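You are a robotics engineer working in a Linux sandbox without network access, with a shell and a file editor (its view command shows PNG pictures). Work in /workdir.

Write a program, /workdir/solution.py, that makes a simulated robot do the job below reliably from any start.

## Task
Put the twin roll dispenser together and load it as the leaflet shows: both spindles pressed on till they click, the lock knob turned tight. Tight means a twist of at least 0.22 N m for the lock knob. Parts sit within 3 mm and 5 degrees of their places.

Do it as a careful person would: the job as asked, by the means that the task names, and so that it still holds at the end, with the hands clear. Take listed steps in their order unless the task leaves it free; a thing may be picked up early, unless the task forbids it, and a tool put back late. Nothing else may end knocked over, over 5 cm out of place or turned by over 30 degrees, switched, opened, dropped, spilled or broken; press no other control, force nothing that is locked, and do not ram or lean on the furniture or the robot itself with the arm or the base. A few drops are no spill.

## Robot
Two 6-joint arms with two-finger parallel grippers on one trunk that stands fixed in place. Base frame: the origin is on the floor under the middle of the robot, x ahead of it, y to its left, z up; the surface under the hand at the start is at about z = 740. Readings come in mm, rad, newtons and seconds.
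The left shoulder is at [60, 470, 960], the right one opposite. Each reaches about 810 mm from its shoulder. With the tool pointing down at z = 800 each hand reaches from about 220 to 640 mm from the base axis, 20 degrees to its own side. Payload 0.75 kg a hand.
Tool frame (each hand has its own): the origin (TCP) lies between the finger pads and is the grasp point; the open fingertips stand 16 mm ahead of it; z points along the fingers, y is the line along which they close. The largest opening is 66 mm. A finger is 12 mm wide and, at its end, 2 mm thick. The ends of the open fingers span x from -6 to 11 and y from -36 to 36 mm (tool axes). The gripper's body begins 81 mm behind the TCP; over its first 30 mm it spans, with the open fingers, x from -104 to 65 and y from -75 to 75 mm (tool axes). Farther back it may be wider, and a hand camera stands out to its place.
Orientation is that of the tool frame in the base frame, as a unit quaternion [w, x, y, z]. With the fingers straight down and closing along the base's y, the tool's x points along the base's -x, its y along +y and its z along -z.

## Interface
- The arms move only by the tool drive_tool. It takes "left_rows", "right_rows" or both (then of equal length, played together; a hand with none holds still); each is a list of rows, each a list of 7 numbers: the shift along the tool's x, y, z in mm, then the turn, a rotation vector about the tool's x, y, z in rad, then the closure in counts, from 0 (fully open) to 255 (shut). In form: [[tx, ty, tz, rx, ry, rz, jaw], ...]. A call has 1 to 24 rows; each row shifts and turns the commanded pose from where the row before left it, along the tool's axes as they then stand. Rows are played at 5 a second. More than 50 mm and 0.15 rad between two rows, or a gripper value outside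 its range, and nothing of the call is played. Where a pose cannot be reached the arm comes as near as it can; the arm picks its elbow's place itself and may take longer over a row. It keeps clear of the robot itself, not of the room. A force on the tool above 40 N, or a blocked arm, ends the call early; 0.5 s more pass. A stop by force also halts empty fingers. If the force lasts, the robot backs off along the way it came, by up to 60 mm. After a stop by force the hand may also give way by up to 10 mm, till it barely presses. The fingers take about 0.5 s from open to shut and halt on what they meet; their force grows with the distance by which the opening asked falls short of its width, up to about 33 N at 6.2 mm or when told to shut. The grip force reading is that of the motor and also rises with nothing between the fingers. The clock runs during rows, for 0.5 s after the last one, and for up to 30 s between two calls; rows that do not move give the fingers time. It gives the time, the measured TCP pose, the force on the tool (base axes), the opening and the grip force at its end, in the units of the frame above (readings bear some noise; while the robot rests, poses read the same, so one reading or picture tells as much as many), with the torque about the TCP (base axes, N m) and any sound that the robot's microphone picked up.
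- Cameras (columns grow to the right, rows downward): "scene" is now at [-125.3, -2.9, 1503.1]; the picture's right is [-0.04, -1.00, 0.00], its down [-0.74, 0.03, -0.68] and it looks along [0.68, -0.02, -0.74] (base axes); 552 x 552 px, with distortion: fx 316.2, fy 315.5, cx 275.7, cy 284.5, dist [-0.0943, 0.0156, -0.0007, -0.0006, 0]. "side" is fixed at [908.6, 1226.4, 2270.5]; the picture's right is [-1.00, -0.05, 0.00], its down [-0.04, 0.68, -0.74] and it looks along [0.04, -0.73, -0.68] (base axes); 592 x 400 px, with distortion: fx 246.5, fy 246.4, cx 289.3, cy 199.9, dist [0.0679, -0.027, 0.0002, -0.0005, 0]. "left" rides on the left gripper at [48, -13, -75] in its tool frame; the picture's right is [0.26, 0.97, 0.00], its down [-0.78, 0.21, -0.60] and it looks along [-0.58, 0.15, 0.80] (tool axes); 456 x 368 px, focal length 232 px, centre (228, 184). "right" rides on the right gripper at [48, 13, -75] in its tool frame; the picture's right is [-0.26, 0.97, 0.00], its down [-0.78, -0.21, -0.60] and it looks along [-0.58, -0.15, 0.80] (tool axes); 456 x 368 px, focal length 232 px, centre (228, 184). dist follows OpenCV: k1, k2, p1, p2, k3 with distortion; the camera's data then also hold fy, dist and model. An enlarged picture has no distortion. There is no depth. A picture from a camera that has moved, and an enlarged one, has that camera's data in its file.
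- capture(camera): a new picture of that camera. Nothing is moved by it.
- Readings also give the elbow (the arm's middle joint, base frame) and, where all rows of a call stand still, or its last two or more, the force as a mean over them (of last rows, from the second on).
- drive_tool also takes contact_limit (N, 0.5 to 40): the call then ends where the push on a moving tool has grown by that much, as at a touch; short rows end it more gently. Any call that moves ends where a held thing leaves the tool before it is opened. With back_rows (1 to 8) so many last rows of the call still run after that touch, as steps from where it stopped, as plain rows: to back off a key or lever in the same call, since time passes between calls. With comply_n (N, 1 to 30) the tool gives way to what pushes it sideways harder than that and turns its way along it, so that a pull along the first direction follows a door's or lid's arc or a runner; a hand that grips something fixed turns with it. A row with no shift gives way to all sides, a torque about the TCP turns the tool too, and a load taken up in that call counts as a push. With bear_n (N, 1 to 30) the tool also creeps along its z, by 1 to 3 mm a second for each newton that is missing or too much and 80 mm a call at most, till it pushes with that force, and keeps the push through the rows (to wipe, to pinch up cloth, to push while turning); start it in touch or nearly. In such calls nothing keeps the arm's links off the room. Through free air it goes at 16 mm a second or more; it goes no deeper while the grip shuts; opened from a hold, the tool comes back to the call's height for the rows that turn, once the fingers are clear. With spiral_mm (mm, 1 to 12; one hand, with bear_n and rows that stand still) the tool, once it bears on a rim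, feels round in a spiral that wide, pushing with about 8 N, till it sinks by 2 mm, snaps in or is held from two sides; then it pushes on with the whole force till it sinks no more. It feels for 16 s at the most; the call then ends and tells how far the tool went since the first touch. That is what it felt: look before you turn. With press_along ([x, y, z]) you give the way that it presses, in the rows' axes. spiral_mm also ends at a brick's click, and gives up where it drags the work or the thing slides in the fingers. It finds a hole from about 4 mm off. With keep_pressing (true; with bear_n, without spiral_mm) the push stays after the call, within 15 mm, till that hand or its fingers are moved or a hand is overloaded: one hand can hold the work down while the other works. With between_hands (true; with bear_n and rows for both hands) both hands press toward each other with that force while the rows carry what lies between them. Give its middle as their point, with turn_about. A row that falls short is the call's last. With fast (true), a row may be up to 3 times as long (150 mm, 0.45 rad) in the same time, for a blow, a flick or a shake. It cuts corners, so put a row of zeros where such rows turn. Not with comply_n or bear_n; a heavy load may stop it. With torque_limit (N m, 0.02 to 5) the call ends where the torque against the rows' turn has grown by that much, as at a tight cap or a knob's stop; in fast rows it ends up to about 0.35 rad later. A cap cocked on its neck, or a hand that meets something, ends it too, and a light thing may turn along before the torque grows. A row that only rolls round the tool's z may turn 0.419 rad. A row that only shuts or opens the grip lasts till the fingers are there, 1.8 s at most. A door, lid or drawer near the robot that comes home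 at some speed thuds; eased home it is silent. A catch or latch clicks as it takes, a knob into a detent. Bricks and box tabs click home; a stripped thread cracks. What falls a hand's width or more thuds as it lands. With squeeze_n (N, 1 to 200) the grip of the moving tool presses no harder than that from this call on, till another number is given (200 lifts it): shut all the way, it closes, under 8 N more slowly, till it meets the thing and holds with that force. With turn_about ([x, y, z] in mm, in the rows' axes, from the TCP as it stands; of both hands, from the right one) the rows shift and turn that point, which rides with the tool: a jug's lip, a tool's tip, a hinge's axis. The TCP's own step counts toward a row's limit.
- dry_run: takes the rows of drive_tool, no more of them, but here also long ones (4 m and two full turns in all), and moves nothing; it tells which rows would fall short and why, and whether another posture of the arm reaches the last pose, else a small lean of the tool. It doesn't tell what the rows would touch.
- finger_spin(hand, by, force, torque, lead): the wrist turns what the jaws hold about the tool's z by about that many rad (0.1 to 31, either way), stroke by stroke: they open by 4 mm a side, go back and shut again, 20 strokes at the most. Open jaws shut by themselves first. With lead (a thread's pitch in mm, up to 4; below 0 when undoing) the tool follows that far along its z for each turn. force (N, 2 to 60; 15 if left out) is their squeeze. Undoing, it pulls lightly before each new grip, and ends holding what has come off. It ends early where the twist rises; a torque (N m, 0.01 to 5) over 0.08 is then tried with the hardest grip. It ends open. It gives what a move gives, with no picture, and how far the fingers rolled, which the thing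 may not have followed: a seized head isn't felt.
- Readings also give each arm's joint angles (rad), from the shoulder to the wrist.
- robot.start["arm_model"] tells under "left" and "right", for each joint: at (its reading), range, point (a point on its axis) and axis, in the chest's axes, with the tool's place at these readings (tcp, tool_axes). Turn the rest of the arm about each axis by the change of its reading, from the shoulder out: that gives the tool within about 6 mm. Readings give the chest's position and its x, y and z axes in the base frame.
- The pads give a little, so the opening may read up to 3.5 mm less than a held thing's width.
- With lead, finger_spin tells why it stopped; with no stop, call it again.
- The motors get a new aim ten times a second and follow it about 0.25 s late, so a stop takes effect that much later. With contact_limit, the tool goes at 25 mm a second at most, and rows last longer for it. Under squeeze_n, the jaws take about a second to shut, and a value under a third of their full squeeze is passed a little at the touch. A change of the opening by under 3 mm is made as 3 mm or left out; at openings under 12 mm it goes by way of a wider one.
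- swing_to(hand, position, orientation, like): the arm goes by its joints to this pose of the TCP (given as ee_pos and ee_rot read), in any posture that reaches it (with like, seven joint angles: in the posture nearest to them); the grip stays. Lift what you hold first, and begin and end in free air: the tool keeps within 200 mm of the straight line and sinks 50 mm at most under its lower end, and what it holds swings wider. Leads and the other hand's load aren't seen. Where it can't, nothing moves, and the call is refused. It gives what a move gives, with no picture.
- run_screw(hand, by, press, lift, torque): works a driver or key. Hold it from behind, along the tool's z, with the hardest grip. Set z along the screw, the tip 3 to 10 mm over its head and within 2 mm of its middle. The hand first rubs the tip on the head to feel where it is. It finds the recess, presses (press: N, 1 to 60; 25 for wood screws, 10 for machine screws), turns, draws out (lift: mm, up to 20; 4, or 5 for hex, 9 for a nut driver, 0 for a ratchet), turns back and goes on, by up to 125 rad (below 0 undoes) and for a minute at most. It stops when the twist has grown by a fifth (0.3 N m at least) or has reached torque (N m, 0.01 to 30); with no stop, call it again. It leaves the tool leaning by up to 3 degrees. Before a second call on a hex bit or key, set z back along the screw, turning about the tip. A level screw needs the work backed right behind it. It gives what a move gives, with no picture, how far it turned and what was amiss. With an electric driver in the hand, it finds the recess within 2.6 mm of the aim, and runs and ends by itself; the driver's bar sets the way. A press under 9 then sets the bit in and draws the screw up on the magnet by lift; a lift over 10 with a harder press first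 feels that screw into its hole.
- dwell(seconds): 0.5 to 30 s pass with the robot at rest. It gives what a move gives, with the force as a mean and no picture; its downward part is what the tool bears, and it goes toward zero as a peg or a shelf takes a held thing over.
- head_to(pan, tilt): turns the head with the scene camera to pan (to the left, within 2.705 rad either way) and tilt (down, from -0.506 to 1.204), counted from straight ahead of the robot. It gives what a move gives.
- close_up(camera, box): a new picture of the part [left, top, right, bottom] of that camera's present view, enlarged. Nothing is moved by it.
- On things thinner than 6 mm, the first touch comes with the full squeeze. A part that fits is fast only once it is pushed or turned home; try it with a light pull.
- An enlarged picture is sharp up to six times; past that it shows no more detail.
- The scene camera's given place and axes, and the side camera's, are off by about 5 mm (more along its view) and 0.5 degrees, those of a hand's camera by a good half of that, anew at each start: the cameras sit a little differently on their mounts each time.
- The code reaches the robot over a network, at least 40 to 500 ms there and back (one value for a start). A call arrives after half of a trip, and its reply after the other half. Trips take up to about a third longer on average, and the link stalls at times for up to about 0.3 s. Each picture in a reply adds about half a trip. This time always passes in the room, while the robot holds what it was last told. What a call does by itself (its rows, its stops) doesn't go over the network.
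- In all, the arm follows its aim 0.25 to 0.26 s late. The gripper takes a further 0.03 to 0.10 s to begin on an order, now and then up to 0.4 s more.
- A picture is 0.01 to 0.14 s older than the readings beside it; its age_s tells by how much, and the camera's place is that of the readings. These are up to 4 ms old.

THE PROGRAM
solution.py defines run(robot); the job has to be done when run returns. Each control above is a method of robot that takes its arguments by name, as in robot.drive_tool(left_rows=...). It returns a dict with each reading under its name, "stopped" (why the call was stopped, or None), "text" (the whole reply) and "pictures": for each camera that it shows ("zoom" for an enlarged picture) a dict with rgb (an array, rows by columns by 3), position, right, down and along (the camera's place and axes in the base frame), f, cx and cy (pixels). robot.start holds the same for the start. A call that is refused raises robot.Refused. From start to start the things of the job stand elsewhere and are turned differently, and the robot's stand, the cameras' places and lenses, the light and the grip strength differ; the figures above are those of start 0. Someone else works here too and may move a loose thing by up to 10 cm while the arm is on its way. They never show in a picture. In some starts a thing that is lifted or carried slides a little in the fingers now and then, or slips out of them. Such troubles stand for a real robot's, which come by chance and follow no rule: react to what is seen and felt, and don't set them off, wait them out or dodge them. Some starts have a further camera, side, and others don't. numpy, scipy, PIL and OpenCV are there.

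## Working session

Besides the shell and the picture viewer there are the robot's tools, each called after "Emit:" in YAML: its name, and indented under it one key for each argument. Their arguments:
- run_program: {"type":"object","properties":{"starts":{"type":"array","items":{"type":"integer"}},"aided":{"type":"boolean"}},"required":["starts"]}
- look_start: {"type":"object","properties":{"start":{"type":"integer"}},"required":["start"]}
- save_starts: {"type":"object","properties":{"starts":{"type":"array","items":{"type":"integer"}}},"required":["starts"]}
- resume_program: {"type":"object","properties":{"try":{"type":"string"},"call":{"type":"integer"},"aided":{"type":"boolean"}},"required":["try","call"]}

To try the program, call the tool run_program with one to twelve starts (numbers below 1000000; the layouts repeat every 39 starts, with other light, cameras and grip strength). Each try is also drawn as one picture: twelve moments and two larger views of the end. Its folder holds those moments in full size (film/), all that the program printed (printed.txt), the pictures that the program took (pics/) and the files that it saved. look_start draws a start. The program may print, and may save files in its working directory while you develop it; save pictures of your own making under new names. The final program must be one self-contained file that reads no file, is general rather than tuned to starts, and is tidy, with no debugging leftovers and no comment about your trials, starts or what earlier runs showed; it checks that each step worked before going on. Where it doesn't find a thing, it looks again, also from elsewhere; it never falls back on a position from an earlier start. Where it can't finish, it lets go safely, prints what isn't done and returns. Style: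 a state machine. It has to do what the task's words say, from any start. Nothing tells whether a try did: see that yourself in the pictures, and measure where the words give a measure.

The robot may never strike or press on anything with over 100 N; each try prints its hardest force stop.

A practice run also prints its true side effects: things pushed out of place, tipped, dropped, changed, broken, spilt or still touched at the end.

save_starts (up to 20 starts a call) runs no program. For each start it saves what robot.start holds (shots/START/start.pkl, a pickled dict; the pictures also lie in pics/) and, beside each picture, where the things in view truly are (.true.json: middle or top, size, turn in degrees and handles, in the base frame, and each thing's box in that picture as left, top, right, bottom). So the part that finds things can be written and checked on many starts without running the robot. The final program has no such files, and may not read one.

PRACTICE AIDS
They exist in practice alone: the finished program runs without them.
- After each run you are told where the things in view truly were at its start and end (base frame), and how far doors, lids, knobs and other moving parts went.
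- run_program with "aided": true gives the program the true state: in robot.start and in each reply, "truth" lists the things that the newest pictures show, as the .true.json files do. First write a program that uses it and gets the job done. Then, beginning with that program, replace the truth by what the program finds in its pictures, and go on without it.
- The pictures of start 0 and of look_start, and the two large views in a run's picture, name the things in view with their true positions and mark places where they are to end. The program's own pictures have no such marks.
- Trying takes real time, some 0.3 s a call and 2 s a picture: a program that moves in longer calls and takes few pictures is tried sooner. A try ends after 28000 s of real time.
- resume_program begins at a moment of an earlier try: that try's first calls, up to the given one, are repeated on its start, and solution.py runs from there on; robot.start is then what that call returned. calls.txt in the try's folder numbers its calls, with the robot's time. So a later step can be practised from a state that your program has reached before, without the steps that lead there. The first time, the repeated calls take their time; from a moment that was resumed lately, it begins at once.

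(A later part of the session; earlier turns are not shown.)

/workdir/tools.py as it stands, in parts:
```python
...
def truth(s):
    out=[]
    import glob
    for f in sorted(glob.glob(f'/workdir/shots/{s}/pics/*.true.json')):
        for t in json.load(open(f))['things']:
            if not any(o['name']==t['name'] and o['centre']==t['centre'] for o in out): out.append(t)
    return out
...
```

```bash
cd /workdir; cat src/45_vision.py src/50_bench.py
```

```text
# ------------------------------------------------------------------- vision

# Colours as ln(red / green), ln(blue / green) and ln(brightness), each counted
# from that of the wood: the mean, then the spread.
COLOURS = {
    "wood": ((0, 0, -0.1), (0.05, 0.08, 0.4)),
    "shade": ((0.08, -0.12, -0.5), (0.08, 0.14, 0.4)),
    PLATE: ((-0.18, 0.25, 0.4), (0.04, 0.06, 0.28)),
    SPINDLE: ((-0.21, 0.32, -0.2), (0.05, 0.07, 0.28)),
    RING: ((0.55, -0.4, 0.0), (0.15, 0.25, 0.45)),
    ROLL: ((-0.04, 0.29, 0.3), (0.06, 0.06, 0.35)),
    SHUTTER: ((0.03, -0.85, 0.0), (0.1, 0.2, 0.45)),
    BLOCK: ((0.15, -0.25, -0.2), (0.07, 0.12, 0.35)),
    COVER: ((-0.55, 0.6, 0.0), (0.18, 0.15, 0.4)),
    KNOB: ((-0.14, 0.27, -1.1), (0.08, 0.1, 0.35)),
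}
SURE = 0.5
ON_BENCH = np.array([20, 20, 0, 0, 0, 0.3])
ANYHOW = np.array([5, 5, 8, 0.08, 0.08, 0.05])
IN_HAND = np.array([3, 0.5, 3, 0.01, 0.08, 0.01])


def tones(rgb):
    level = np.log(rgb.astype(np.float32) + 4)
    return np.dstack([np.minimum(level[..., 0] - level[..., 1], 0.9),
                      np.maximum(level[..., 2] - level[..., 1], -1.3),
                      np.log(rgb.mean(2, dtype=np.float32) + 4)])


def sort_colours(view, wood_tones):
    """Give a view the chance of each colour at each pixel. wood_tones keeps each camera's wood."""
    rgb = cv2.GaussianBlur(view.rgb, (0, 0), 0.8)
    tone, wood = tones(rgb), looks_wooden(rgb)
    if wood.mean() > 0.15 or view.camera not in wood_tones:
        wood_tones[view.camera] = np.percentile(tone[wood], (50, 70), axis=0)[(0, 0, 1), (0, 1, 2)] - (0, 0, 0.05)
    tone -= wood_tones[view.camera]
    chances = {key: (1 + np.square((tone - np.float32(mean)) / np.float32(spread)).sum(2) / 6) ** -5
                for key, (mean, spread) in COLOURS.items()}
    total = sum(chances.values()) + 1e-3
    view.colours = {key: value / total for key, value in chances.items()}
    view.colours[SPINDLE] += 0.45 * view.colours[KNOB]
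    return view


def sample(view, image, points):
    """An image's values where a grid of points shows."""
    pixels = view.project(points).astype(np.float32)
    return cv2.remap(image, pixels[..., 0], pixels[..., 1], cv2.INTER_LINEAR, borderMode=cv2.BORDER_REPLICATE)


def first_hit(view, bodies, points):
    """How far in front of each point its line of sight meets a body; -inf if it meets none."""
    rays = unit(points - view.eye)
    entry = np.full(len(points), np.inf)
    for pose, solid in bodies:
        entry = np.minimum(entry, solid.entry((view.eye - pose[:3, 3]) @ pose[:3, :3], rays @ pose[:3, :3]))
    return length(points - view.eye) - entry


def silhouette(view, bodies):
    mask = np.zeros(view.size[::-1], np.uint8)
    for pose, solid in bodies:
        pixels = np.clip(view.project(carry(pose, solid.points)), -1e4, 1e4)
        cv2.fillConvexPoly(mask, cv2.convexHull(pixels.round().astype(np.int32)), 1)
    return mask


def outline(view, thing, hiding=(), spacing=2.0):
    """Points on a thing's visible edges, the way out of it across the line of sight, and which are of holes."""
    loops = []
    for pose, solid in thing.bodies:
        corners = carry(pose, solid.points)
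        rays = unit(corners - view.eye)
        ahead = unit(rays.mean(0))
        across = unit(np.cross(ahead, [0.3, 0.5, 0.8]))
        flat = rays @ np.c_[across, np.cross(ahead, across)] / np.maximum(rays @ ahead, 0.02)[:, None]
        loops.append((corners[cv2.convexHull(np.float32(flat * 500), returnPoints=False)[:, 0]], False))
    for hole in thing.shape.holes:
        mouth = carry(thing.pose, hole)
        if unit(np.cross(mouth[1] - mouth[0], mouth[2] - mouth[1])) @ unit(view.eye - mouth[0]) > 0.3:
            loops.append((mouth, True))
    parts = [(*along_loop(loop, spacing), hole) for loop, hole in loops]
    points, directions = (np.vstack([part[i] for part in parts]) for i in (0, 1))
    holes = np.concatenate([np.full(len(part[0]), part[2]) for part in parts])
    outward = unit(np.cross(directions, points - view.eye))
    own = first_hit(view, thing.bodies, points + outward * ~holes[:, None])
    keep = np.where(holes, own < 1, np.isinf(own)) & (view.local(points)[:, 2] > 20)
    keep &= view.shows(view.project(points), 3)
    hiding = [*hiding, *((thing.pose @ pose, solid) for pose, solid in thing.companions)]
    for step in (-1.5, 1.5):
        keep[keep] = first_hit(view, hiding, points[keep] + step * outward[keep]) < 1
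    return points[keep], outward[keep], holes[keep]


def find_edges(view, shape, points, outward, holes, reach):
    """How far out the true edge lies from each outline point, and how clear it is (0 to 1)."""
    pixel = np.median(view.local(points)[:, 2]) / view.f
    step = max(pixel / 2, reach / 20)
    rim = int(np.ceil(max(2 * pixel, reach / 4, 0.8) / step))
    count = int(np.ceil(reach / step)) + rim
    offsets = np.arange(-count, count + 1) * step
    lines = points[:, None] + offsets[:, None] * outward[:, None]
    aside = unit(np.cross(outward, points - view.eye))[:, None] * max(pixel, 0.6)
    image = view.rgb.astype(np.float32)
    colour = sum(sample(view, image, lines + side * aside) for side in (-1, 0, 1)) / 3
    colour = gaussian_filter1d(colour, 1.2, axis=1)
    own = gaussian_filter1d(sample(view, view.colours[shape], lines), rim / 3, axis=1)
    here, inside, outside = slice(rim, -rim), slice(0, -2 * rim), slice(2 * rim, None)
    slope = length(np.gradient(colour, axis=1))[:, here]
    level = colour.mean(2) + 20
    contrast = length(colour[:, inside] - colour[:, outside]) / (level[:, inside] + level[:, outside])
    fitting = np.where(holes[:, None], np.clip(3 * np.log(level[:, inside] / level[:, outside]), 0, 1),
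                       (0.2 + own[:, inside]) * (1.2 - own[:, outside]) / 1.44)
    peaks = (slope >= np.roll(slope, 1, 1)) & (slope >= np.roll(slope, -1, 1))
    merit = (peaks * np.sqrt(slope) * fitting * np.exp(-(offsets[here] / reach) ** 2))[:, 1:-1]
    row, best = np.arange(len(points)), merit.argmax(1) + 1
    fine = np.clip(peak_offset(*(slope[row, best + k] for k in (-1, 0, 1))), -0.5, 0.5)
    clear = np.minimum(contrast[row, best] / 0.15, 1) * np.minimum(2 * fitting[row, best], 1) * peaks[row, best]
    return offsets[here][best] + fine * step, clear, np.full(len(points), np.hypot(0.25, 0.4 * pixel))


def fit(thing, views, hiding, spread, frame=None, reaches=(8, 4, 2, 1.5)):
    """Move a thing until its outline lies on the edges in the views.

    spread tells how far it may be shifted and turned in the axes of frame (by
    default the base axes at its middle). Gives the share of the visible outline
    that lies on an edge, and that outline's length.
    """
    frame = shift(*thing.middle) if frame is None else frame
    moved = np.zeros(6)
    for reach in reaches:
        rows, found = [], []
        for view in views:
            points, outward, holes = outline(view, thing, hiding)
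            if len(points) >= 5:
                found.append(find_edges(view, thing.shape, points, outward, holes, reach))
                normals = outward @ frame[:3, :3]
                rows.append(np.c_[normals, np.cross(carry(inverse(frame), points), normals)] * spread)
        if not rows:
            return 0.0, 0.0
        rows, (misses, clear, noise) = np.vstack(rows), np.hstack(found)
        step = np.zeros(6)
        for scale in (2, 1, 0.5, 0.25, 0.25):
            left = (misses - rows @ step) / np.maximum(scale * reach, 1.5 * noise)
            weight = 0.15 * clear / (noise * (1 + left ** 2)) ** 2
            step = np.linalg.solve(rows.T * weight @ rows + np.eye(6), rows.T * weight @ misses - moved)
        moved += step
        thing.pose = frame @ nudge(step * spread) @ inverse(frame) @ thing.pose
    on_edge = abs(misses - rows @ step) < 2.2 * noise
    return float((np.minimum(2 * clear, 1) * on_edge).mean()), 2.0 * len(misses)


def likeness(views, thing, hiding):
    """How well colours and dark holes bear out a thing's outline: 1 at best, 0 for no sign of it."""
    marks = []
    for view in views:
        points, outward, holes = outline(view, thing, hiding)
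        if len(points):
            pairs = points[:, None] + outward[:, None] * np.array([[-1.7], [2.2]])
            own = sample(view, view.colours[thing.shape], pairs)
            level = np.log(sample(view, view.rgb, pairs).mean(2) + 10)
            marks += [(own[:, 0] - own[:, 1])[~holes], np.clip(4 * (level[:, 0] - level[:, 1]), 0, 1)[holes]]
    return float(np.concatenate(marks).mean()) if marks else 0.0


def guesses(view, shape, companions, seed):
    """For each way of resting, the thing near a seed point that the colours suit best."""
    size = shape.high - shape.low
    margin = np.clip(size[:2].max() / 14, 3, 10)
    steps = np.arange(-size[:2].max() / 3 - 8, size[:2].max() / 3 + 8, margin * 0.8)
    shifts = np.stack(np.meshgrid(steps, steps, [0]), -1).reshape(-1, 3)
    colour = cv2.GaussianBlur(view.colours[shape], (0, 0), 0.3 * margin * view.f / length(seed - view.eye))
    for rest in shape.rests:
        period = shape.period if abs(rest[2, 2]) > 0.5 else 2 * np.pi
        middle = carry(rest, shape.middle[None])[0]
        place = hit_level(view.eye, seed - view.eye, TABLE + min(middle[2], 10 if shape is PLATE else 60))
        ranked = []
        for yaw in np.arange(0, period + 1e-3, 2.4 * margin / size.max()):
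            thing = Thing(shape, shift(*place[:2], TABLE) @ turn(Z, yaw) @ rest, companions)
            points, outward, holes = outline(view, thing, spacing=size.max() / 16)
            if (~holes).sum() > 8:
                inside, outside = (sample(view, colour, (points + side * margin * outward)[~holes] + shifts[:, None])
                                   for side in (-0.7, 0.7))
                scores = (inside - outside).mean(1)
                thing.pose = shift(*shifts[scores.argmax()]) @ thing.pose
                ranked.append((scores.max(), thing))
        if ranked:
            yield max(ranked, key=lambda entry: entry[0])[1]


def half_turn(thing):
    pivot = shift(*thing.middle)
    return Thing(thing.shape, pivot @ turn(Z, np.pi) @ inverse(pivot) @ thing.pose, thing.companions)


def two_ways(thing):
    """Whether a thing differs from itself turned by half on the bench."""
    return thing.shape.period > np.pi or 45 * DEG < lean(thing.pose) < 135 * DEG


def judge(thing, views, hiding, spread=ON_BENCH, **options):
    """Fit a thing to the views; gives how sure it is to be there (0 to 1), or None if too little of it shows."""
    support, seen = fit(thing, views, hiding, spread, **options)
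    if seen < 0.5 * length(thing.shape.high - thing.shape.low):
        return None
    return (support + likeness(views, thing, hiding)) / 2


def find(view, shape, known, hiding, region, companions=()):
    """Look in a region (a mask) of a view for one more thing of a shape; gives it or None."""
    taken = silhouette(view, hiding + bodies_of(thing for thing in known if thing.shape is not PLATE))
    mask = np.uint8((view.colours[shape] > 0.5) & region & (cv2.dilate(taken, np.ones((5, 5))) == 0))
    hiding = hiding + bodies_of(known)
    radius = length(shape.high - shape.low) / 2
    best, best_score = None, SURE
    for _ in range(8):
        depth = cv2.distanceTransform(np.pad(mask, 1), cv2.DIST_L2, 3)[1:-1, 1:-1]
        if depth.max() < 2.5 or best_score > 0.7:
            break
        peak = np.array(np.unravel_index(depth.argmax(), depth.shape)[::-1])
        span = radius * view.f / view.local(hit_level(view.eye, view.rays(peak), TABLE))[2]
        core = np.argwhere(depth > 0.45 * depth.max())[:, ::-1]
        seed = core[length(core - peak) <= span].mean(0)
        for spot in (seed, peak):
            cv2.circle(mask, tuple(int(value) for value in spot), int(0.7 * span) + 3, 0, -1)
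        for guess in guesses(view, shape, companions, hit_level(view.eye, view.rays(seed), TABLE)):
            for thing in [guess, half_turn(guess)] if two_ways(guess) else [guess]:
                score = judge(thing, [view], hiding, reaches=(radius / 10 + 3, 5, 3, 2)) or 0
                score *= min(1, len(outline(view, thing, hiding)[0]) / (1.2 * radius))
                if score > best_score and not any(overlap(thing, other) for other in known):
                    best, best_score = thing, score
    if best: best.score=best_score
    return best


def overlap(one, other):
    """Whether two things on the bench would stand in each other."""
    if {one.shape, other.shape} == {SHUTTER, BLOCK}:
        return False
    hulls = [cv2.convexHull(np.float32(thing.points[:, :2])) for thing in (one, other)]
    return cv2.intersectConvexConvex(*hulls)[0] > 0.25 * min(map(cv2.contourArea, hulls))


# -------------------------------------------------------------------- bench

IN_BLOCK = [(inverse(SHUTTER.rests[0]), BLOCK.solids[0])]
IN_SLOT = np.array([6, 2, 0, 0.05, 0.005, 0.03])
PARTS = (COVER, ROLL, ROLL, SHUTTER, PLATE, SPINDLE, SPINDLE, RING, RING, KNOB)
CELL = 3.0


def disc(radius):
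    return cv2.getStructuringElement(cv2.MORPH_ELLIPSE, (2 * int(radius) + 1,) * 2)


class Relief:
    """Heights over the bench, widened by a margin."""

    SHAPE = tuple(int(size / CELL) for size in BenchMap.SHAPE)

    def __init__(self, ground, bodies, margin):
        heights = ground.copy()
        corners = [carry(pose, solid.points) for pose, solid in bodies]
        for points in corners:
            layer = np.zeros_like(heights)
            hull = cv2.convexHull(np.int32(16 * self.cells(points)[:, ::-1]))
            heights = np.maximum(heights, cv2.fillConvexPoly(layer, hull, float(points[:, 2].max()), shift=4))
        self.heights = cv2.dilate(heights, disc(margin / CELL))

    @staticmethod
    def cells(points):
        return (points[..., :2] - BenchMap.ORIGIN) / CELL

    @classmethod
    def places(cls):
        return np.moveaxis(np.indices(cls.SHAPE), 0, -1) * CELL + BenchMap.ORIGIN

    @classmethod
    def lookup(cls, grid, points):
        cells = np.clip(np.rint(cls.cells(points)).astype(int), 0, np.subtract(cls.SHAPE, 1))
        return grid[cells[..., 0], cells[..., 1]]

    def depth(self, poses, points):
        """For each pose, how deep the deepest of the points that it carries lies under the relief."""
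        points = carry(poses, points)
        return (self.lookup(self.heights, points) - points[..., 2]).max(-1)


class Bench:
    """What stands where: the parts, the block, and the heights of all else."""

    def __init__(self):
        self.things = []
        self.ground = np.full(Relief.SHAPE, TABLE, np.float32)
        self.top = np.zeros(Relief.SHAPE, bool)
        self.bare = np.zeros(Relief.SHAPE, bool)

    def all(self, shape):
        return [thing for thing in self.things if thing.shape is shape]

    def one(self, shape):
        return next(iter(self.all(shape)), None)

    def others(self, thing):
        """Everything but a thing and what rides on it."""
        return [other for other in self.things if thing not in (other, other.carrier)]

    def relief(self, margin, without=None):
        standing = [thing for thing in (self.others(without) if without else self.things)
                    if not isinstance(thing.carrier, Hand)]
        return Relief(self.ground, bodies_of(standing), margin)

    def missing(self):
        shapes = list(PARTS)
        for thing in self.things:
            if thing.shape in shapes:
                shapes.remove(thing.shape)
        return shapes

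    def outline_top(self, view):
        """Find the bench's near and side edges in the map."""
        wood = view.colours["wood"][::int(CELL), ::int(CELL)][:Relief.SHAPE[0], :Relief.SHAPE[1]] > 0.3
        x, y = np.moveaxis(Relief.places(), -1, 0)
        near = x[wood[:, abs(y[0]) < 450].mean(1) > 0.45].min()
        across = y[:, wood[abs(x[:, 0] - near - 200) < 200].mean(0) > 0.35]
        self.top = (x >= near) & (y >= across.min()) & (y <= across.max())

    def region(self, view):
        """Pixels of a view in which parts may show."""
        rays = view.rays(np.moveaxis(np.indices(view.size[::-1]), 0, -1)[..., ::-1])
        spots = hit_level(view.eye, rays, TABLE + 15)
        return Relief.lookup(self.top, spots) & (rays[..., 2] < -0.3) & (spots[..., 0] < 830)

    def map_the_rest(self, view, hiding):
        """Note where bare wood shows in the map, and how high anything unknown may be."""
        wood = sum(view.colours[key] for key in ("wood", "shade", BLOCK)) > 0.4
        known = cv2.dilate(silhouette(view, hiding + bodies_of(self.things)), disc(6)) > 0
        strange = cv2.morphologyEx(np.uint8(~wood & ~known), cv2.MORPH_OPEN, disc(7))
        maybe = cv2.morphologyEx(np.uint8(strange | known), cv2.MORPH_CLOSE, disc(12))
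        places = np.dstack([Relief.places(), np.full(Relief.SHAPE, TABLE)])
        standing = (sample(view, strange, places) > 0) & self.top
        self.bare = ~standing & self.top & (self.bare | (sample(view, np.uint8(known), places) == 0))
        for thing in self.things:
            if not isinstance(thing.carrier, Hand):
                self.bare |= Relief(np.zeros_like(self.ground), thing.bodies, 9).heights > 0
        hidden = (sample(view, np.uint8(known), places) > 0) & (self.ground > TABLE) & ~self.bare
        ground = np.full(Relief.SHAPE, TABLE, np.float32)
        for height in range(20, 320, 20):
            ground[standing] = TABLE + height
            standing &= sample(view, maybe, places + [0, 0, height]) > 0
        self.ground = np.where(hidden, self.ground, ground)

    def track(self, thing, views, hiding):
        """Refit a standing thing; gives how sure it is to be there, or None if it is hidden."""
        before = thing.pose
        hiding = hiding + bodies_of(other for other in self.things if other is not thing)
        if thing.shape is SHUTTER:
            block = self.one(BLOCK)
            fit(block, views, hiding=[body for body in hiding if body[1] is not BLOCK.solids[0]] + thing.bodies,
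                spread=ON_BENCH / 4, reaches=(5, 3, 2))
            score = judge(thing, views, hiding, IN_SLOT, frame=before)
        else:
            score = judge(thing, views, hiding)
        if score is None or score < SURE:
            thing.pose = before
        return score

    def search(self, view, hiding):
        """Look in a view for the parts that are missing."""
        region = self.region(view)
        for shape in self.missing():
            thing = find(view, shape, self.things, hiding, region, IN_BLOCK if shape is SHUTTER else ())
            if thing and shape is SHUTTER:
                self.things = self.others(self.one(BLOCK)) if self.one(BLOCK) else self.things
                self.things.append(Thing(BLOCK, thing.pose @ IN_BLOCK[0][0]))
                thing.companions = []
            if thing:
                self.things.append(thing)
```

```bash
cd /workdir; cat build.py dev.py e.py tools.py viz.py an13.py an18.py
```

```text
import glob,sys
src=''.join(open(f).read() for f in sorted(glob.glob('/workdir/src/*.py')))
if __name__=='__main__':
    extra=''.join('\n\n'+open(f).read() for f in sys.argv[1:])
    open('/workdir/solution.py','w').write(src+extra)
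# ---- dev only
import pickle as _pk, time as _tm, os as _os, sys as _sys, traceback as _tb
np.set_printoptions(precision=2,suppress=True,linewidth=200)
class Logged:
    def __init__(s,robot):
        s.r=robot; s.start=robot.start; s.Refused=robot.Refused; s.log=[('start',{},robot.start)]; s.n=0; s.t=robot.start.get('time',0)
    def __getattr__(s,k):
        f=getattr(s.r,k)
        def g(**a):
            r=f(**a); s.n+=1; s.log.append((k,a,dict(r))); s.t=r.get('time',s.t); return r
        return g
    def save(s): _pk.dump(s.log,open('log.pkl','wb'))
TOUR=[(340,-470,960,0,0,0),(330,-250,1000,-15,0,0),(380,-80,950,0,0,-1.2),(420,-130,960,22,0,1.3),(520,-300,950,15,0,2.5),(520,-440,960,0,0,-2.5),(450,-540,1000,-10,0,1.3),(400,-350,950,0,22,0.5),(420,-220,950,0,-22,-0.5),(470,-30,960,35,0,0)]
def tour_pose(side,x,y,z,pitch,tilt,roll):
    s=SIDES[side]
    return shift(x,s*y,z)@turn(Z,s*np.arctan2(y+470,x-60))@turn(X,s*tilt*DEG)@pointing(0,pitch*DEG,s*roll)
def park(h):
    s=SIDES[h.side]; h.swing(joints_for(h.side,shift(230,-640*s,1080)@pointing(-45*s*DEG)))
def run(robot):
    R=Logged(robot); rig=Rig(R)
    print(_os.getcwd(),_os.path.exists('/workdir/tmp/c0.pkl'),__name__)
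    for h in rig.hands.values(): park(h)
    for x in (370,660):
        for y in (-560,-280,0,280,560):
            rig.picture('scene',[[x+i*150,y+j*160,TABLE] for i,j in ((1,0),(-1,0),(0,1),(0,-1))])
    rec=[]
    for side,h in rig.hands.items():
        for t in TOUR:
            q=joints_for(side,tour_pose(side,*t)); h.swing(q); rec.append((side,'swing',q,h.q.copy(),h.ways.copy(),h.command))
            rig.picture(side)
        if SERVO:
          rng=np.random.default_rng(0)
          for k in range(4):
            P=tour_pose(side,*[(380,-80,1000,0,0,-1.2),(470,-30,1000,35,0,0),(380,-400,1000,0,0,1),(480,-250,1000,0,0,0)][k])
            h.swing(h.joints(P))
            for T in [shift(z=-30)@P,shift(2,-1,-45)@P,shift(-1,0,-60)@P]:
                n=R.n; h.settle(T,.5,(0,0,70)); e=lambda T:((h.pose-T)@[0,0,70,1])[:3]
                a=e(T); n=R.n-n; T=shift(z=-6)@T; h.go(T); b=e(T); print(side,k,n,a,b,as_step(inverse(T)@h.pose)[3:]*1e3); rec.append((side,'set',n,a,b))
        park(h)
    R.save(); _pk.dump(rec,open('rec.pkl','wb'))
SERVO=True
import pickle, json, numpy as np, cv2
from PIL import Image
def load(s): return pickle.load(open(f'/workdir/shots/{s}/start.pkl','rb'))
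def truth(s):
    out=[]
    import glob
    for f in sorted(glob.glob(f'/workdir/shots/{s}/pics/*.true.json')):
        for t in json.load(open(f))['things']:
            if not any(o['name']==t['name'] and o['centre']==t['centre'] for o in out): out.append(t)
    return out
def sheet(ims, cols, path, scale=1):
    ims=[cv2.resize(i,None,fx=scale,fy=scale,interpolation=cv2.INTER_CUBIC if scale>1 else cv2.INTER_AREA) if scale!=1 else i for i in ims]
    h=max(i.shape[0] for i in ims); w=max(i.shape[1] for i in ims)
    rows=(len(ims)+cols-1)//cols
    S=np.zeros((rows*h,cols*w,3),np.uint8)
    for k,i in enumerate(ims):
        if i.ndim==2: i=np.dstack([i]*3)
        S[k//cols*h:k//cols*h+i.shape[0],k%cols*w:k%cols*w+i.shape[1]]=i
    Image.fromarray(S).save(path)
def im(p): return np.array(Image.open(p).convert('RGB'))
def plot(series,path,W=1500,H=220):
    """series: list of panels, each a list of 1-D arrays"""
    cols=[(255,0,0),(0,0,255),(0,160,0),(200,120,0),(150,0,150),(0,150,150)]; ims=[]
    for pan in series:
        I=np.full((H,W,3),255,np.uint8); lo=min(np.nanmin(a) for a in pan); hi=max(np.nanmax(a) for a in pan)+1e-9; n=max(len(a) for a in pan)
        st=10**np.floor(np.log10(hi-lo)); st=st/5 if (hi-lo)/st<2 else st/2 if (hi-lo)/st<4 else st
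        Yf=lambda v:int(H-10-(v-lo)/(hi-lo)*(H-20))
        for v in np.arange(np.ceil(lo/st)*st,hi,st): cv2.line(I,(0,Yf(v)),(W,Yf(v)),(220,220,220)); cv2.putText(I,'%g'%round(v,4),(2,Yf(v)),0,.4,(0,0,0))
        for a,c in zip(pan,cols):
            p=np.array([[40+i*(W-50)/max(n-1,1),Yf(v)] for i,v in enumerate(a) if np.isfinite(v)]).astype(int); cv2.polylines(I,[p],False,c)
            for u in p: cv2.circle(I,tuple(map(int,u)),1,c)
        I[-1]=0; ims.append(I)
    sheet(ims,1,path)
def overlay(view,things,hiding=(),k=2,crop=None,reach=2):
    I=cv2.resize(view.rgb,None,fx=k,fy=k,interpolation=cv2.INTER_CUBIC); U=[]
    for t in things:
        hid=list(hiding)+[b for o in things if o is not t for b in o.bodies]
        p,n,h=outline(view,t,hid)
        if len(p)<5: continue
        off,cl,_=find_edges(view,t.shape,p,n,h,reach)
        for u,c in zip((view.project(p+n*off[:,None])+.5)*k,cl):
            if c>.3: I[int(np.clip(u[1],0,len(I)-1)),int(np.clip(u[0],0,I.shape[1]-1))]=(0,255,0)
        u=(view.project(p)+.5)*k; U.append(u)
        for a in u.astype(int): I[a[1],a[0]]=(255,0,0)
    if crop and U:
        U=np.vstack(U); a=np.maximum(U.min(0)-crop,0).astype(int); b=(U.max(0)+crop).astype(int); I=I[a[1]:b[1],a[0]:b[0]]
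    return I
def arm_bodies(C,side,q,w):
    T=C.tool(side,q); return [(T@p,s) for p,s in gripper_bodies(w)]
KIND={'back plate':PLATE,'dispenser cover':COVER,'shutter':SHUTTER,'brake ring':RING,'pink toilet roll':ROLL,'lock knob':KNOB,'roll spindle':SPINDLE,'slotted block':BLOCK}
def from_truth(tr):
    out=[]
    for t in tr:
        if t['name'] not in KIND: continue
        s=KIND[t['name']]; rest=s.rests[1] if s is SPINDLE and t['tilt']<45 else s.rests[0]
        out.append(Thing(s,shift(*t['centre'][:2],TABLE)@turn(Z,t['yaw']*DEG)@rest))
    return out
import build; exec(build.src)
import pickle,time,sys
from tools import sheet
np.set_printoptions(precision=2,suppress=True,linewidth=200)
def rp(r,s):
    w,x,y,z=r[s+'_ee_rot']; return make_pose(Rotation.from_quat([x,y,z,w]).as_matrix(),r[s+'_ee_pos'])
def loadrun(run):
    L=pickle.load(open(f'runs/{run}/log.pkl','rb')); tiles=[];hv=[]
    for k,a,r in L:
        if 'time' in r: last=r
        if k=='close_up' and len(tiles)<10: tiles.append(r['pictures']['zoom'])
        if k=='capture': hv.append((a['camera'],r['pictures'][a['camera']],joints_for(a['camera'],rp(last,a['camera']))))
    return L,tiles,hv
def cal(run):
    L,tiles,hv=loadrun(run); C=Calibration(); S=picture_pose(tiles[0]); t=time.time()
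    M=BenchMap([View('scene',p,S) for p in tiles]); n=[]
    for side,p,q in hv:
        v=View(side,p,picture_pose(p)); m=M.locate(v); n.append(0 if m is None else len(m[0]))
        if m: C.add(v,picture_pose(p),q,m,S)
    t1=time.time(); r=C.solve(S); print(run,n,round(r,2),round(t1-t,1),round(time.time()-t1,1),C.values[:6]*C.SCENE_SPREAD)
    pickle.dump(C.values,open(f'tmp/cal_{run}.pkl','wb'))
    return BenchMap([View('scene',p,C.camera_pose('scene',S)) for p in tiles])
RUNS=['007_start0','010_start1','010_start2','007_start8','007_start17']
if __name__=='__main__':
    sheet([cal(r).rgb[::-1,::-1] for r in RUNS][1:],2,'tmp/a.png',0.55)
from an13 import *
import tools
exec(open('viz.py').read())
ims=[]
for run in RUNS:
    L,tiles,hv=loadrun(run); C=Calibration(); C.adopt(pickle.load(open(f'tmp/cal_{run}.pkl','rb')))
    M=BenchMap([View('scene',p,C.camera_pose('scene',picture_pose(p))) for p in tiles]); t0=time.time(); v=sort_colours(M.view,{})
    TT=from_truth(tools.truth(int(run.split('start')[1]))); out=[]; B=Bench(); B.outline_top(v); t1=time.time(); B.search(v,[]); t2=time.time(); B.map_the_rest(v,[]); t3=time.time()
    for t in B.things:
        sc=B.track(t,[v],[]) if t.shape is not BLOCK else 0
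        s=t.shape; u=min([u for u in TT if u.shape is s],key=lambda u:length(u.middle-t.middle))
        d=as_step(t.pose@inverse(u.pose))[5]; per=s.period or (2*np.pi if s is SPINDLE else 0); d=(d+per/2)%per-per/2 if per else 0
        out.append('%s %.2f/%.2f %.0f %.0f'%(s.name[-5:],getattr(t,'score',0),sc,length((u.middle-t.middle)[:2]),d/DEG))
    print(run,np.diff([t0,t1,t2,t3,time.time()]),[s.name for s in B.missing()],' | '.join(out))
    H=B.relief(3).heights-TABLE; ims.append(np.uint8(np.dstack([np.clip(H*.8+(H>0)*50,0,255),B.bare*100,B.top*100]))[::-1,::-1])
sheet(ims[1:],2,'tmp/a.png',1)
```

```bash
cd /workdir; ls runs runs/010_start1 start0/pics; cat lay.py; cat start0/pics/000_scene.true.json 2>/dev/null | head -c 3000; ls shots/0/pics; python3 -c "
import tools
for t in tools.truth(0): print(t)
"
```

```text
runs:
003_start0
004_start0
005_start0
005_start10
005_start18
006_start0
007_start0
007_start17
007_start8
008_start8
009_start8
010_start1
010_start2

runs/010_start1:
calls.txt
film
film.png
log.pkl
pics
printed.txt
rec.pkl
solution.py

start0/pics:
000_left.json
000_left.png
000_right.json
000_right.png
000_scene.json
000_scene.png
000_side.json
000_side.png
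from tools import *
def draw(s,k=0.28):
    im=np.full((int(680*k),int(1500*k),3),255,np.uint8)
    P=lambda x,y:(int((750-y)*k),int((820-x)*k))
    for sy in(470,-470):
        cv2.circle(im,P(60,sy),int(580*k),(200,200,200))
    col={'back plate':(0,0,0),'dispenser cover':(0,0,255),'shutter':(200,160,0),'brake ring':(255,80,0),'pink toilet roll':(255,0,255),'lock knob':(0,0,0),'roll spindle':(100,100,100),'slotted block':(120,60,0)}
    for t in truth(s):
        c=t['centre'];a=np.radians(t['yaw']);sx,sy=t['size'][:2]
        cl=col.get(t['name'],(0,160,0))
        if t['name']=='roll spindle' and t['tilt']>45: sx=104
        if t['name'] in('brake ring','pink toilet roll','lock knob'): cv2.circle(im,P(*c[:2]),int(sx/2*k),cl); continue
        pts=[P(c[0]+i*sx/2*np.cos(a)-j*sy/2*np.sin(a),c[1]+i*sx/2*np.sin(a)+j*sy/2*np.cos(a)) for i,j in((1,1),(1,-1),(-1,-1),(-1,1))]
        cv2.polylines(im,[np.array(pts)],True,cl)
        if t['name'] in('back plate','dispenser cover'): cv2.line(im,pts[1],pts[2],(255,0,0),2)
    cv2.putText(im,str(s),(3,14),0,.5,(0,0,0)); cv2.rectangle(im,(0,0),(im.shape[1]-1,im.shape[0]-1),(0,0,0))
    return im
sheet([draw(s) for s in range(39)],4,'tmp/a.png')
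000_left.json
000_left.png
000_left.true.json
000_right.json
000_right.png
000_right.true.json
000_scene.json
000_scene.png
000_scene.true.json
000_side.json
000_side.png
000_side.true.json
{'name': 'back plate', 'centre': [480.0, 0.0, 811.0], 'size': [256.0, 152.0, 143.0], 'yaw': -90.0, 'tilt': 0, 'foot_top_z': [740.0, 883.0], 'box': [0, 0, 103, 113]}
{'name': 'dispenser cover', 'centre': [426.0, -402.0, 805.0], 'size': [248.0, 144.0, 131.0], 'yaw': -165.0, 'tilt': 0, 'foot_top_z': [740.0, 871.0]}
{'name': 'shutter', 'centre': [309.0, -197.0, 793.0], 'size': [71.0, 4.0, 90.0], 'yaw': -116.0, 'tilt': 0, 'foot_top_z': [748.0, 838.0]}
{'name': 'brake ring', 'centre': [276.0, 407.0, 745.0], 'size': [56.0, 56.0, 10.0], 'yaw': 144.0, 'tilt': 0, 'foot_top_z': [740.0, 750.0]}
{'name': 'pink toilet roll', 'centre': [315.0, 21.0, 789.0], 'size': [104.0, 104.0, 98.0], 'yaw': -73.0, 'tilt': 0, 'foot_top_z': [740.0, 838.0]}
{'name': 'brake ring', 'centre': [300.0, 306.0, 745.0], 'size': [56.0, 56.0, 10.0], 'yaw': 53.0, 'tilt': 0, 'foot_top_z': [740.0, 750.0]}
{'name': 'pink toilet roll', 'centre': [431.0, 402.0, 789.0], 'size': [104.0, 104.0, 98.0], 'yaw': 118.0, 'tilt': 0, 'foot_top_z': [740.0, 838.0], 'box': [270, 44, 381, 151]}
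{'name': 'lock knob', 'centre': [284.0, -88.0, 751.0], 'size': [36.0, 36.0, 22.0], 'yaw': 50.0, 'tilt': 0, 'foot_top_z': [740.0, 762.0]}
{'name': 'roll spindle', 'centre': [612.0, 71.0, 758.0], 'size': [36.0, 36.0, 104.0], 'yaw': 84.0, 'tilt': 90, 'foot_top_z': [740.0, 776.0]}
{'name': 'roll spindle', 'centre': [382.0, 224.0, 758.0], 'size': [36.0, 36.0, 104.0], 'yaw': 175.0, 'tilt': 90, 'foot_top_z': [740.0, 776.0], 'box': [157, 0, 200, 62]}
{'name': 'slotted block', 'centre': [309.0, -197.0, 754.0], 'size': [90.0, 50.0, 28.0], 'yaw': -116.0, 'tilt': 0, 'foot_top_z': [740.0, 768.0]}
```

View /workdir/start0/pics/000_scene.png

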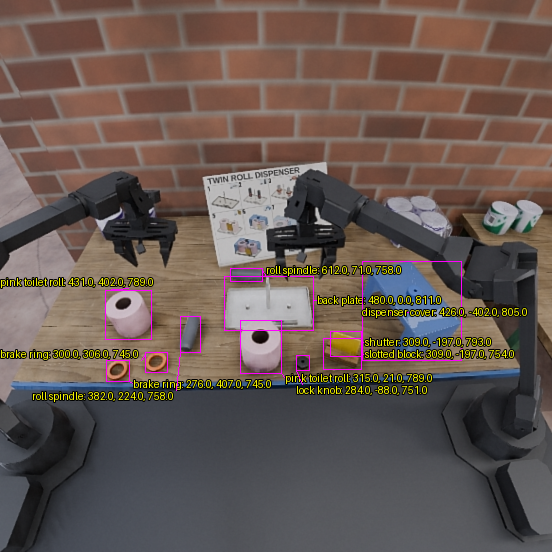

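```bash
cd /workdir; python3 -c "
import tools,numpy as np
ab={'back plate':'P','dispenser cover':'C','shutter':'Sh','brake ring':'r','pink toilet roll':'R','lock knob':'k','roll spindle':'s'}
names=set()
for s in range(39):
    T=tools.truth(s); o=[]
    for n in ab:
        for t in T:
            if t['name']==n:
                c=t['centre']; o.append('%s%d,%d'%(ab[n],c[0],c[1])+(('@%d'%t['yaw']) if ab[n] in('P','C','Sh','s') else '')+('u' if ab[n]=='s' and t['tilt']<45 else ''))
    names|={t['name'] for t in T}
    print(s,' '.join(o))
print(names)
"; cat runs/006_start0/calls.txt | head -20
```

```text
0 P480,0@-90 C426,-402@-165 Sh309,-197@-116 r276,407 r300,306 R315,21 R431,402 k284,-88 s612,71@84 s382,224@175
1 P520,25@82 C501,-299@-84 Sh345,-176@-96 r302,332 r501,523 R336,61 R508,354 k350,-79 s463,215@23 s325,217@-90
2 P574,-114@-108 C618,-429@-51 Sh352,-260@-109 r453,163 r466,371 R572,127 R598,417 k359,-359 s412,49@57 s343,-73@109
3 P585,-69@72 C609,-390@-132 Sh343,-99@-116 r483,466 r327,312 R526,181 R539,343 k381,-313 s327,106@-127 s437,32@92
4 P549,-70@96 C432,-428@176 Sh329,-268@-63 r328,204 r376,440 R478,160 R635,364 k618,-283 s325,15@61 s328,-113@-80
5 P490,-29@-87 C603,-399@1 Sh338,-304@-108 r349,275 r334,168 R461,196 R518,364 k322,-423 s355,67@125 s334,-93@110
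6 P437,-133@-87 C623,-477@153 Sh379,-375@-107 r418,306 r338,72 R618,144 R555,295 k311,-280 s600,-173@63 s592,4@74
7 P467,-77@-83 C564,-379@-13 Sh299,-291@-127 r302,58 r328,311 R536,151 R739,298 k387,-410 s365,176@-28 s495,320@-56
8 P538,-211@81 C523,-522@97 Sh355,-356@-87 r368,192 r294,-8 R475,47 R489,244 k286,-388 s342,319@-118 s360,-237@149
9 P583,-27@105 C556,-342@-93 Sh417,-237@-99 r359,72 r575,467 R494,230 R679,294 k330,-229 s414,-96@-61 s374,319@-71
10 P503,52@-98 C574,-307@-21 Sh371,-195@-105 r325,133 r413,428 R560,269 R534,471 k281,-198 s333,-51@96 s414,314@-48
11 P556,-72@175 C445,-435@-86 Sh429,-238@-77 r348,350 r428,490 R422,184 R569,444 k329,-160 s353,44@111 s551,165@132
12 P494,-78@-89 C511,-462@-79 Sh364,-320@-88 r288,151 r338,-5 R447,161 R401,340 k287,-318 s332,-136@168 s582,329@-162
13 P506,-104@3 C546,-376@-108 Sh302,-147@-92 r299,256 r403,142 R565,99 R664,280 k297,-305 s493,358@-93 s297,101@67
14 P562,-170@-177 C590,-569@-1 Sh516,-425@-112 r433,72 r654,159 R565,22 R471,225 k414,-326 s398,-39@-156 s344,-132@-70
15 P494,-212@8 C574,-526@143 Sh331,-389@-107 r348,188 r504,272 R575,19 R692,221 k292,-215 s323,67@95 s451,123@102
16 P573,-250@77 C522,-609@7 Sh396,-404@-79 r490,-62 r363,123 R461,257 R656,274 k289,-591 s473,34@-22 s333,237@-112
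17 P443,-13@178 C518,-378@-179 Sh445,-214@-66 r327,138 r433,214 R562,170 R666,418 k401,-127 s526,336@-30 s311,343@148
18 P511,0@13 C555,-291@-169 Sh330,-212@-73 r353,443 r393,233 R537,222 R515,434 k367,146 s360,318@-11 s327,-13@84
19 P548,-13@-94 C517,-440@66 Sh466,-233@-94 r323,261 r455,196 R625,227 R457,420 k572,-216 s363,-71@-105 s382,117@19
20 P511,-123@-77 C518,-461@107 Sh361,-355@-90 r335,243 r551,102 R318,-56 R612,290 k277,-245 s440,144@-138 s641,188@2
21 P469,-53@-95 C576,-412@150 Sh355,-336@-78 r299,17 r449,373 R489,199 R629,300 k267,-330 s616,-104@-45 s366,187@-170
22 P569,-138@87 C575,-592@117 Sh375,-367@-118 r433,159 r463,58 R620,107 R627,271 k589,-309 s375,-198@62 s350,-92@-29
23 P527,-20@177 C525,-262@119 Sh331,-174@-79 r466,116 r389,271 R505,226 R577,373 k330,-361 s364,164@-151 s311,7@161
24 P524,-126@-86 C552,-465@70 Sh318,-263@-75 r281,150 r358,54 R534,94 R392,354 k385,-400 s374,177@82 s640,394@100
25 P371,-175@7 C552,-532@106 Sh333,-370@-120 r505,-5 r228,22 R359,143 R645,301 k271,-489 s335,18@-41 s505,271@23
26 P442,-33@-176 C567,-362@-22 Sh294,-207@-76 r371,420 r288,188 R503,170 R549,493 k278,-389 s374,167@-111 s662,283@-10
27 P459,-49@-107 C650,-396@-167 Sh434,-288@-69 r384,374 r619,199 R476,184 R610,357 k301,-391 s289,-5@-130 s276,143@-125
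28 P478,-28@166 C479,-290@-95 Sh311,-246@-91 r310,151 r283,443 R514,186 R683,378 k632,-239 s518,320@-33 s369,338@-173
29 P515,-49@89 C588,-405@-15 Sh388,-337@-107 r331,55 r287,356 R512,214 R649,403 k425,-237 s436,387@125 s309,183@-112
30 P544,-135@-78 C541,-506@90 Sh338,-298@-73 r375,321 r366,229 R509,163 R590,333 k378,-391 s387,74@139 s385,-156@-116
31 P523,-200@120 C486,-520@-168 Sh283,-299@-88 r402,181 r335,284 R585,103 R658,331 k288,-394 s303,-146@-125 s388,64@-41
32 P507,-53@-86 C548,-421@35 Sh319,-178@-113 r389,298 r277,-43 R519,204 R547,351 k362,13 s378,159@40 s639,48@78
33 P527,39@17 C596,-408@-41 Sh509,-192@-91 r331,124 r384,443 R624,263 R534,462 k368,-191 s298,-8@-80 s365,285@-22
34 P424,7@171 C559,-348@-60 Sh361,-198@-120 r303,460 r395,399 R543,313 R575,489 k384,-378 s522,143@-178 s356,158@-2
35 P536,-102@-88 C624,-527@98 Sh371,-279@-67 r381,365 r415,228 R606,112 R540,327 k377,-377 s364,1@141 s329,134@0
36 P564,-197@71 C626,-517@43 Sh397,-343@-80 r406,201 r364,107 R527,55 R611,267 k403,-442 s359,-9@133 s657,41@-85
37 P537,1@92 C548,-487@151 Sh295,-283@-94 r307,268 r510,197 R372,402 R566,343 k402,-170 s379,158@12 s322,-58@-28
38 P469,15@3 C596,-435@42 Sh341,-145@-91 r351,428 r400,269 R575,217 R552,457 k354,-317 s323,177@-91u s432,167@6
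{'pink toilet roll', 'lock knob', 'shutter', 'dispenser leaflet', 'roll spindle', 'dispenser cover', 'brake ring', 'back plate', 'slotted block'}
1 2.2 s swing_to
2 5.0 s swing_to
3 5.1 s capture
4 5.3 s close_up
5 5.4 s close_up
6 5.6 s close_up
7 5.8 s close_up
8 5.9 s close_up
9 6.1 s close_up
10 6.2 s close_up
11 6.4 s close_up
12 6.6 s close_up
13 6.7 s close_up
14 6.9 s close_up
15 8.1 s drive_tool
16 10.7 s swing_to
17 12.5 s drive_tool
18 13.3 s drive_tool
19 14.1 s drive_tool
20 14.2 s capture
```

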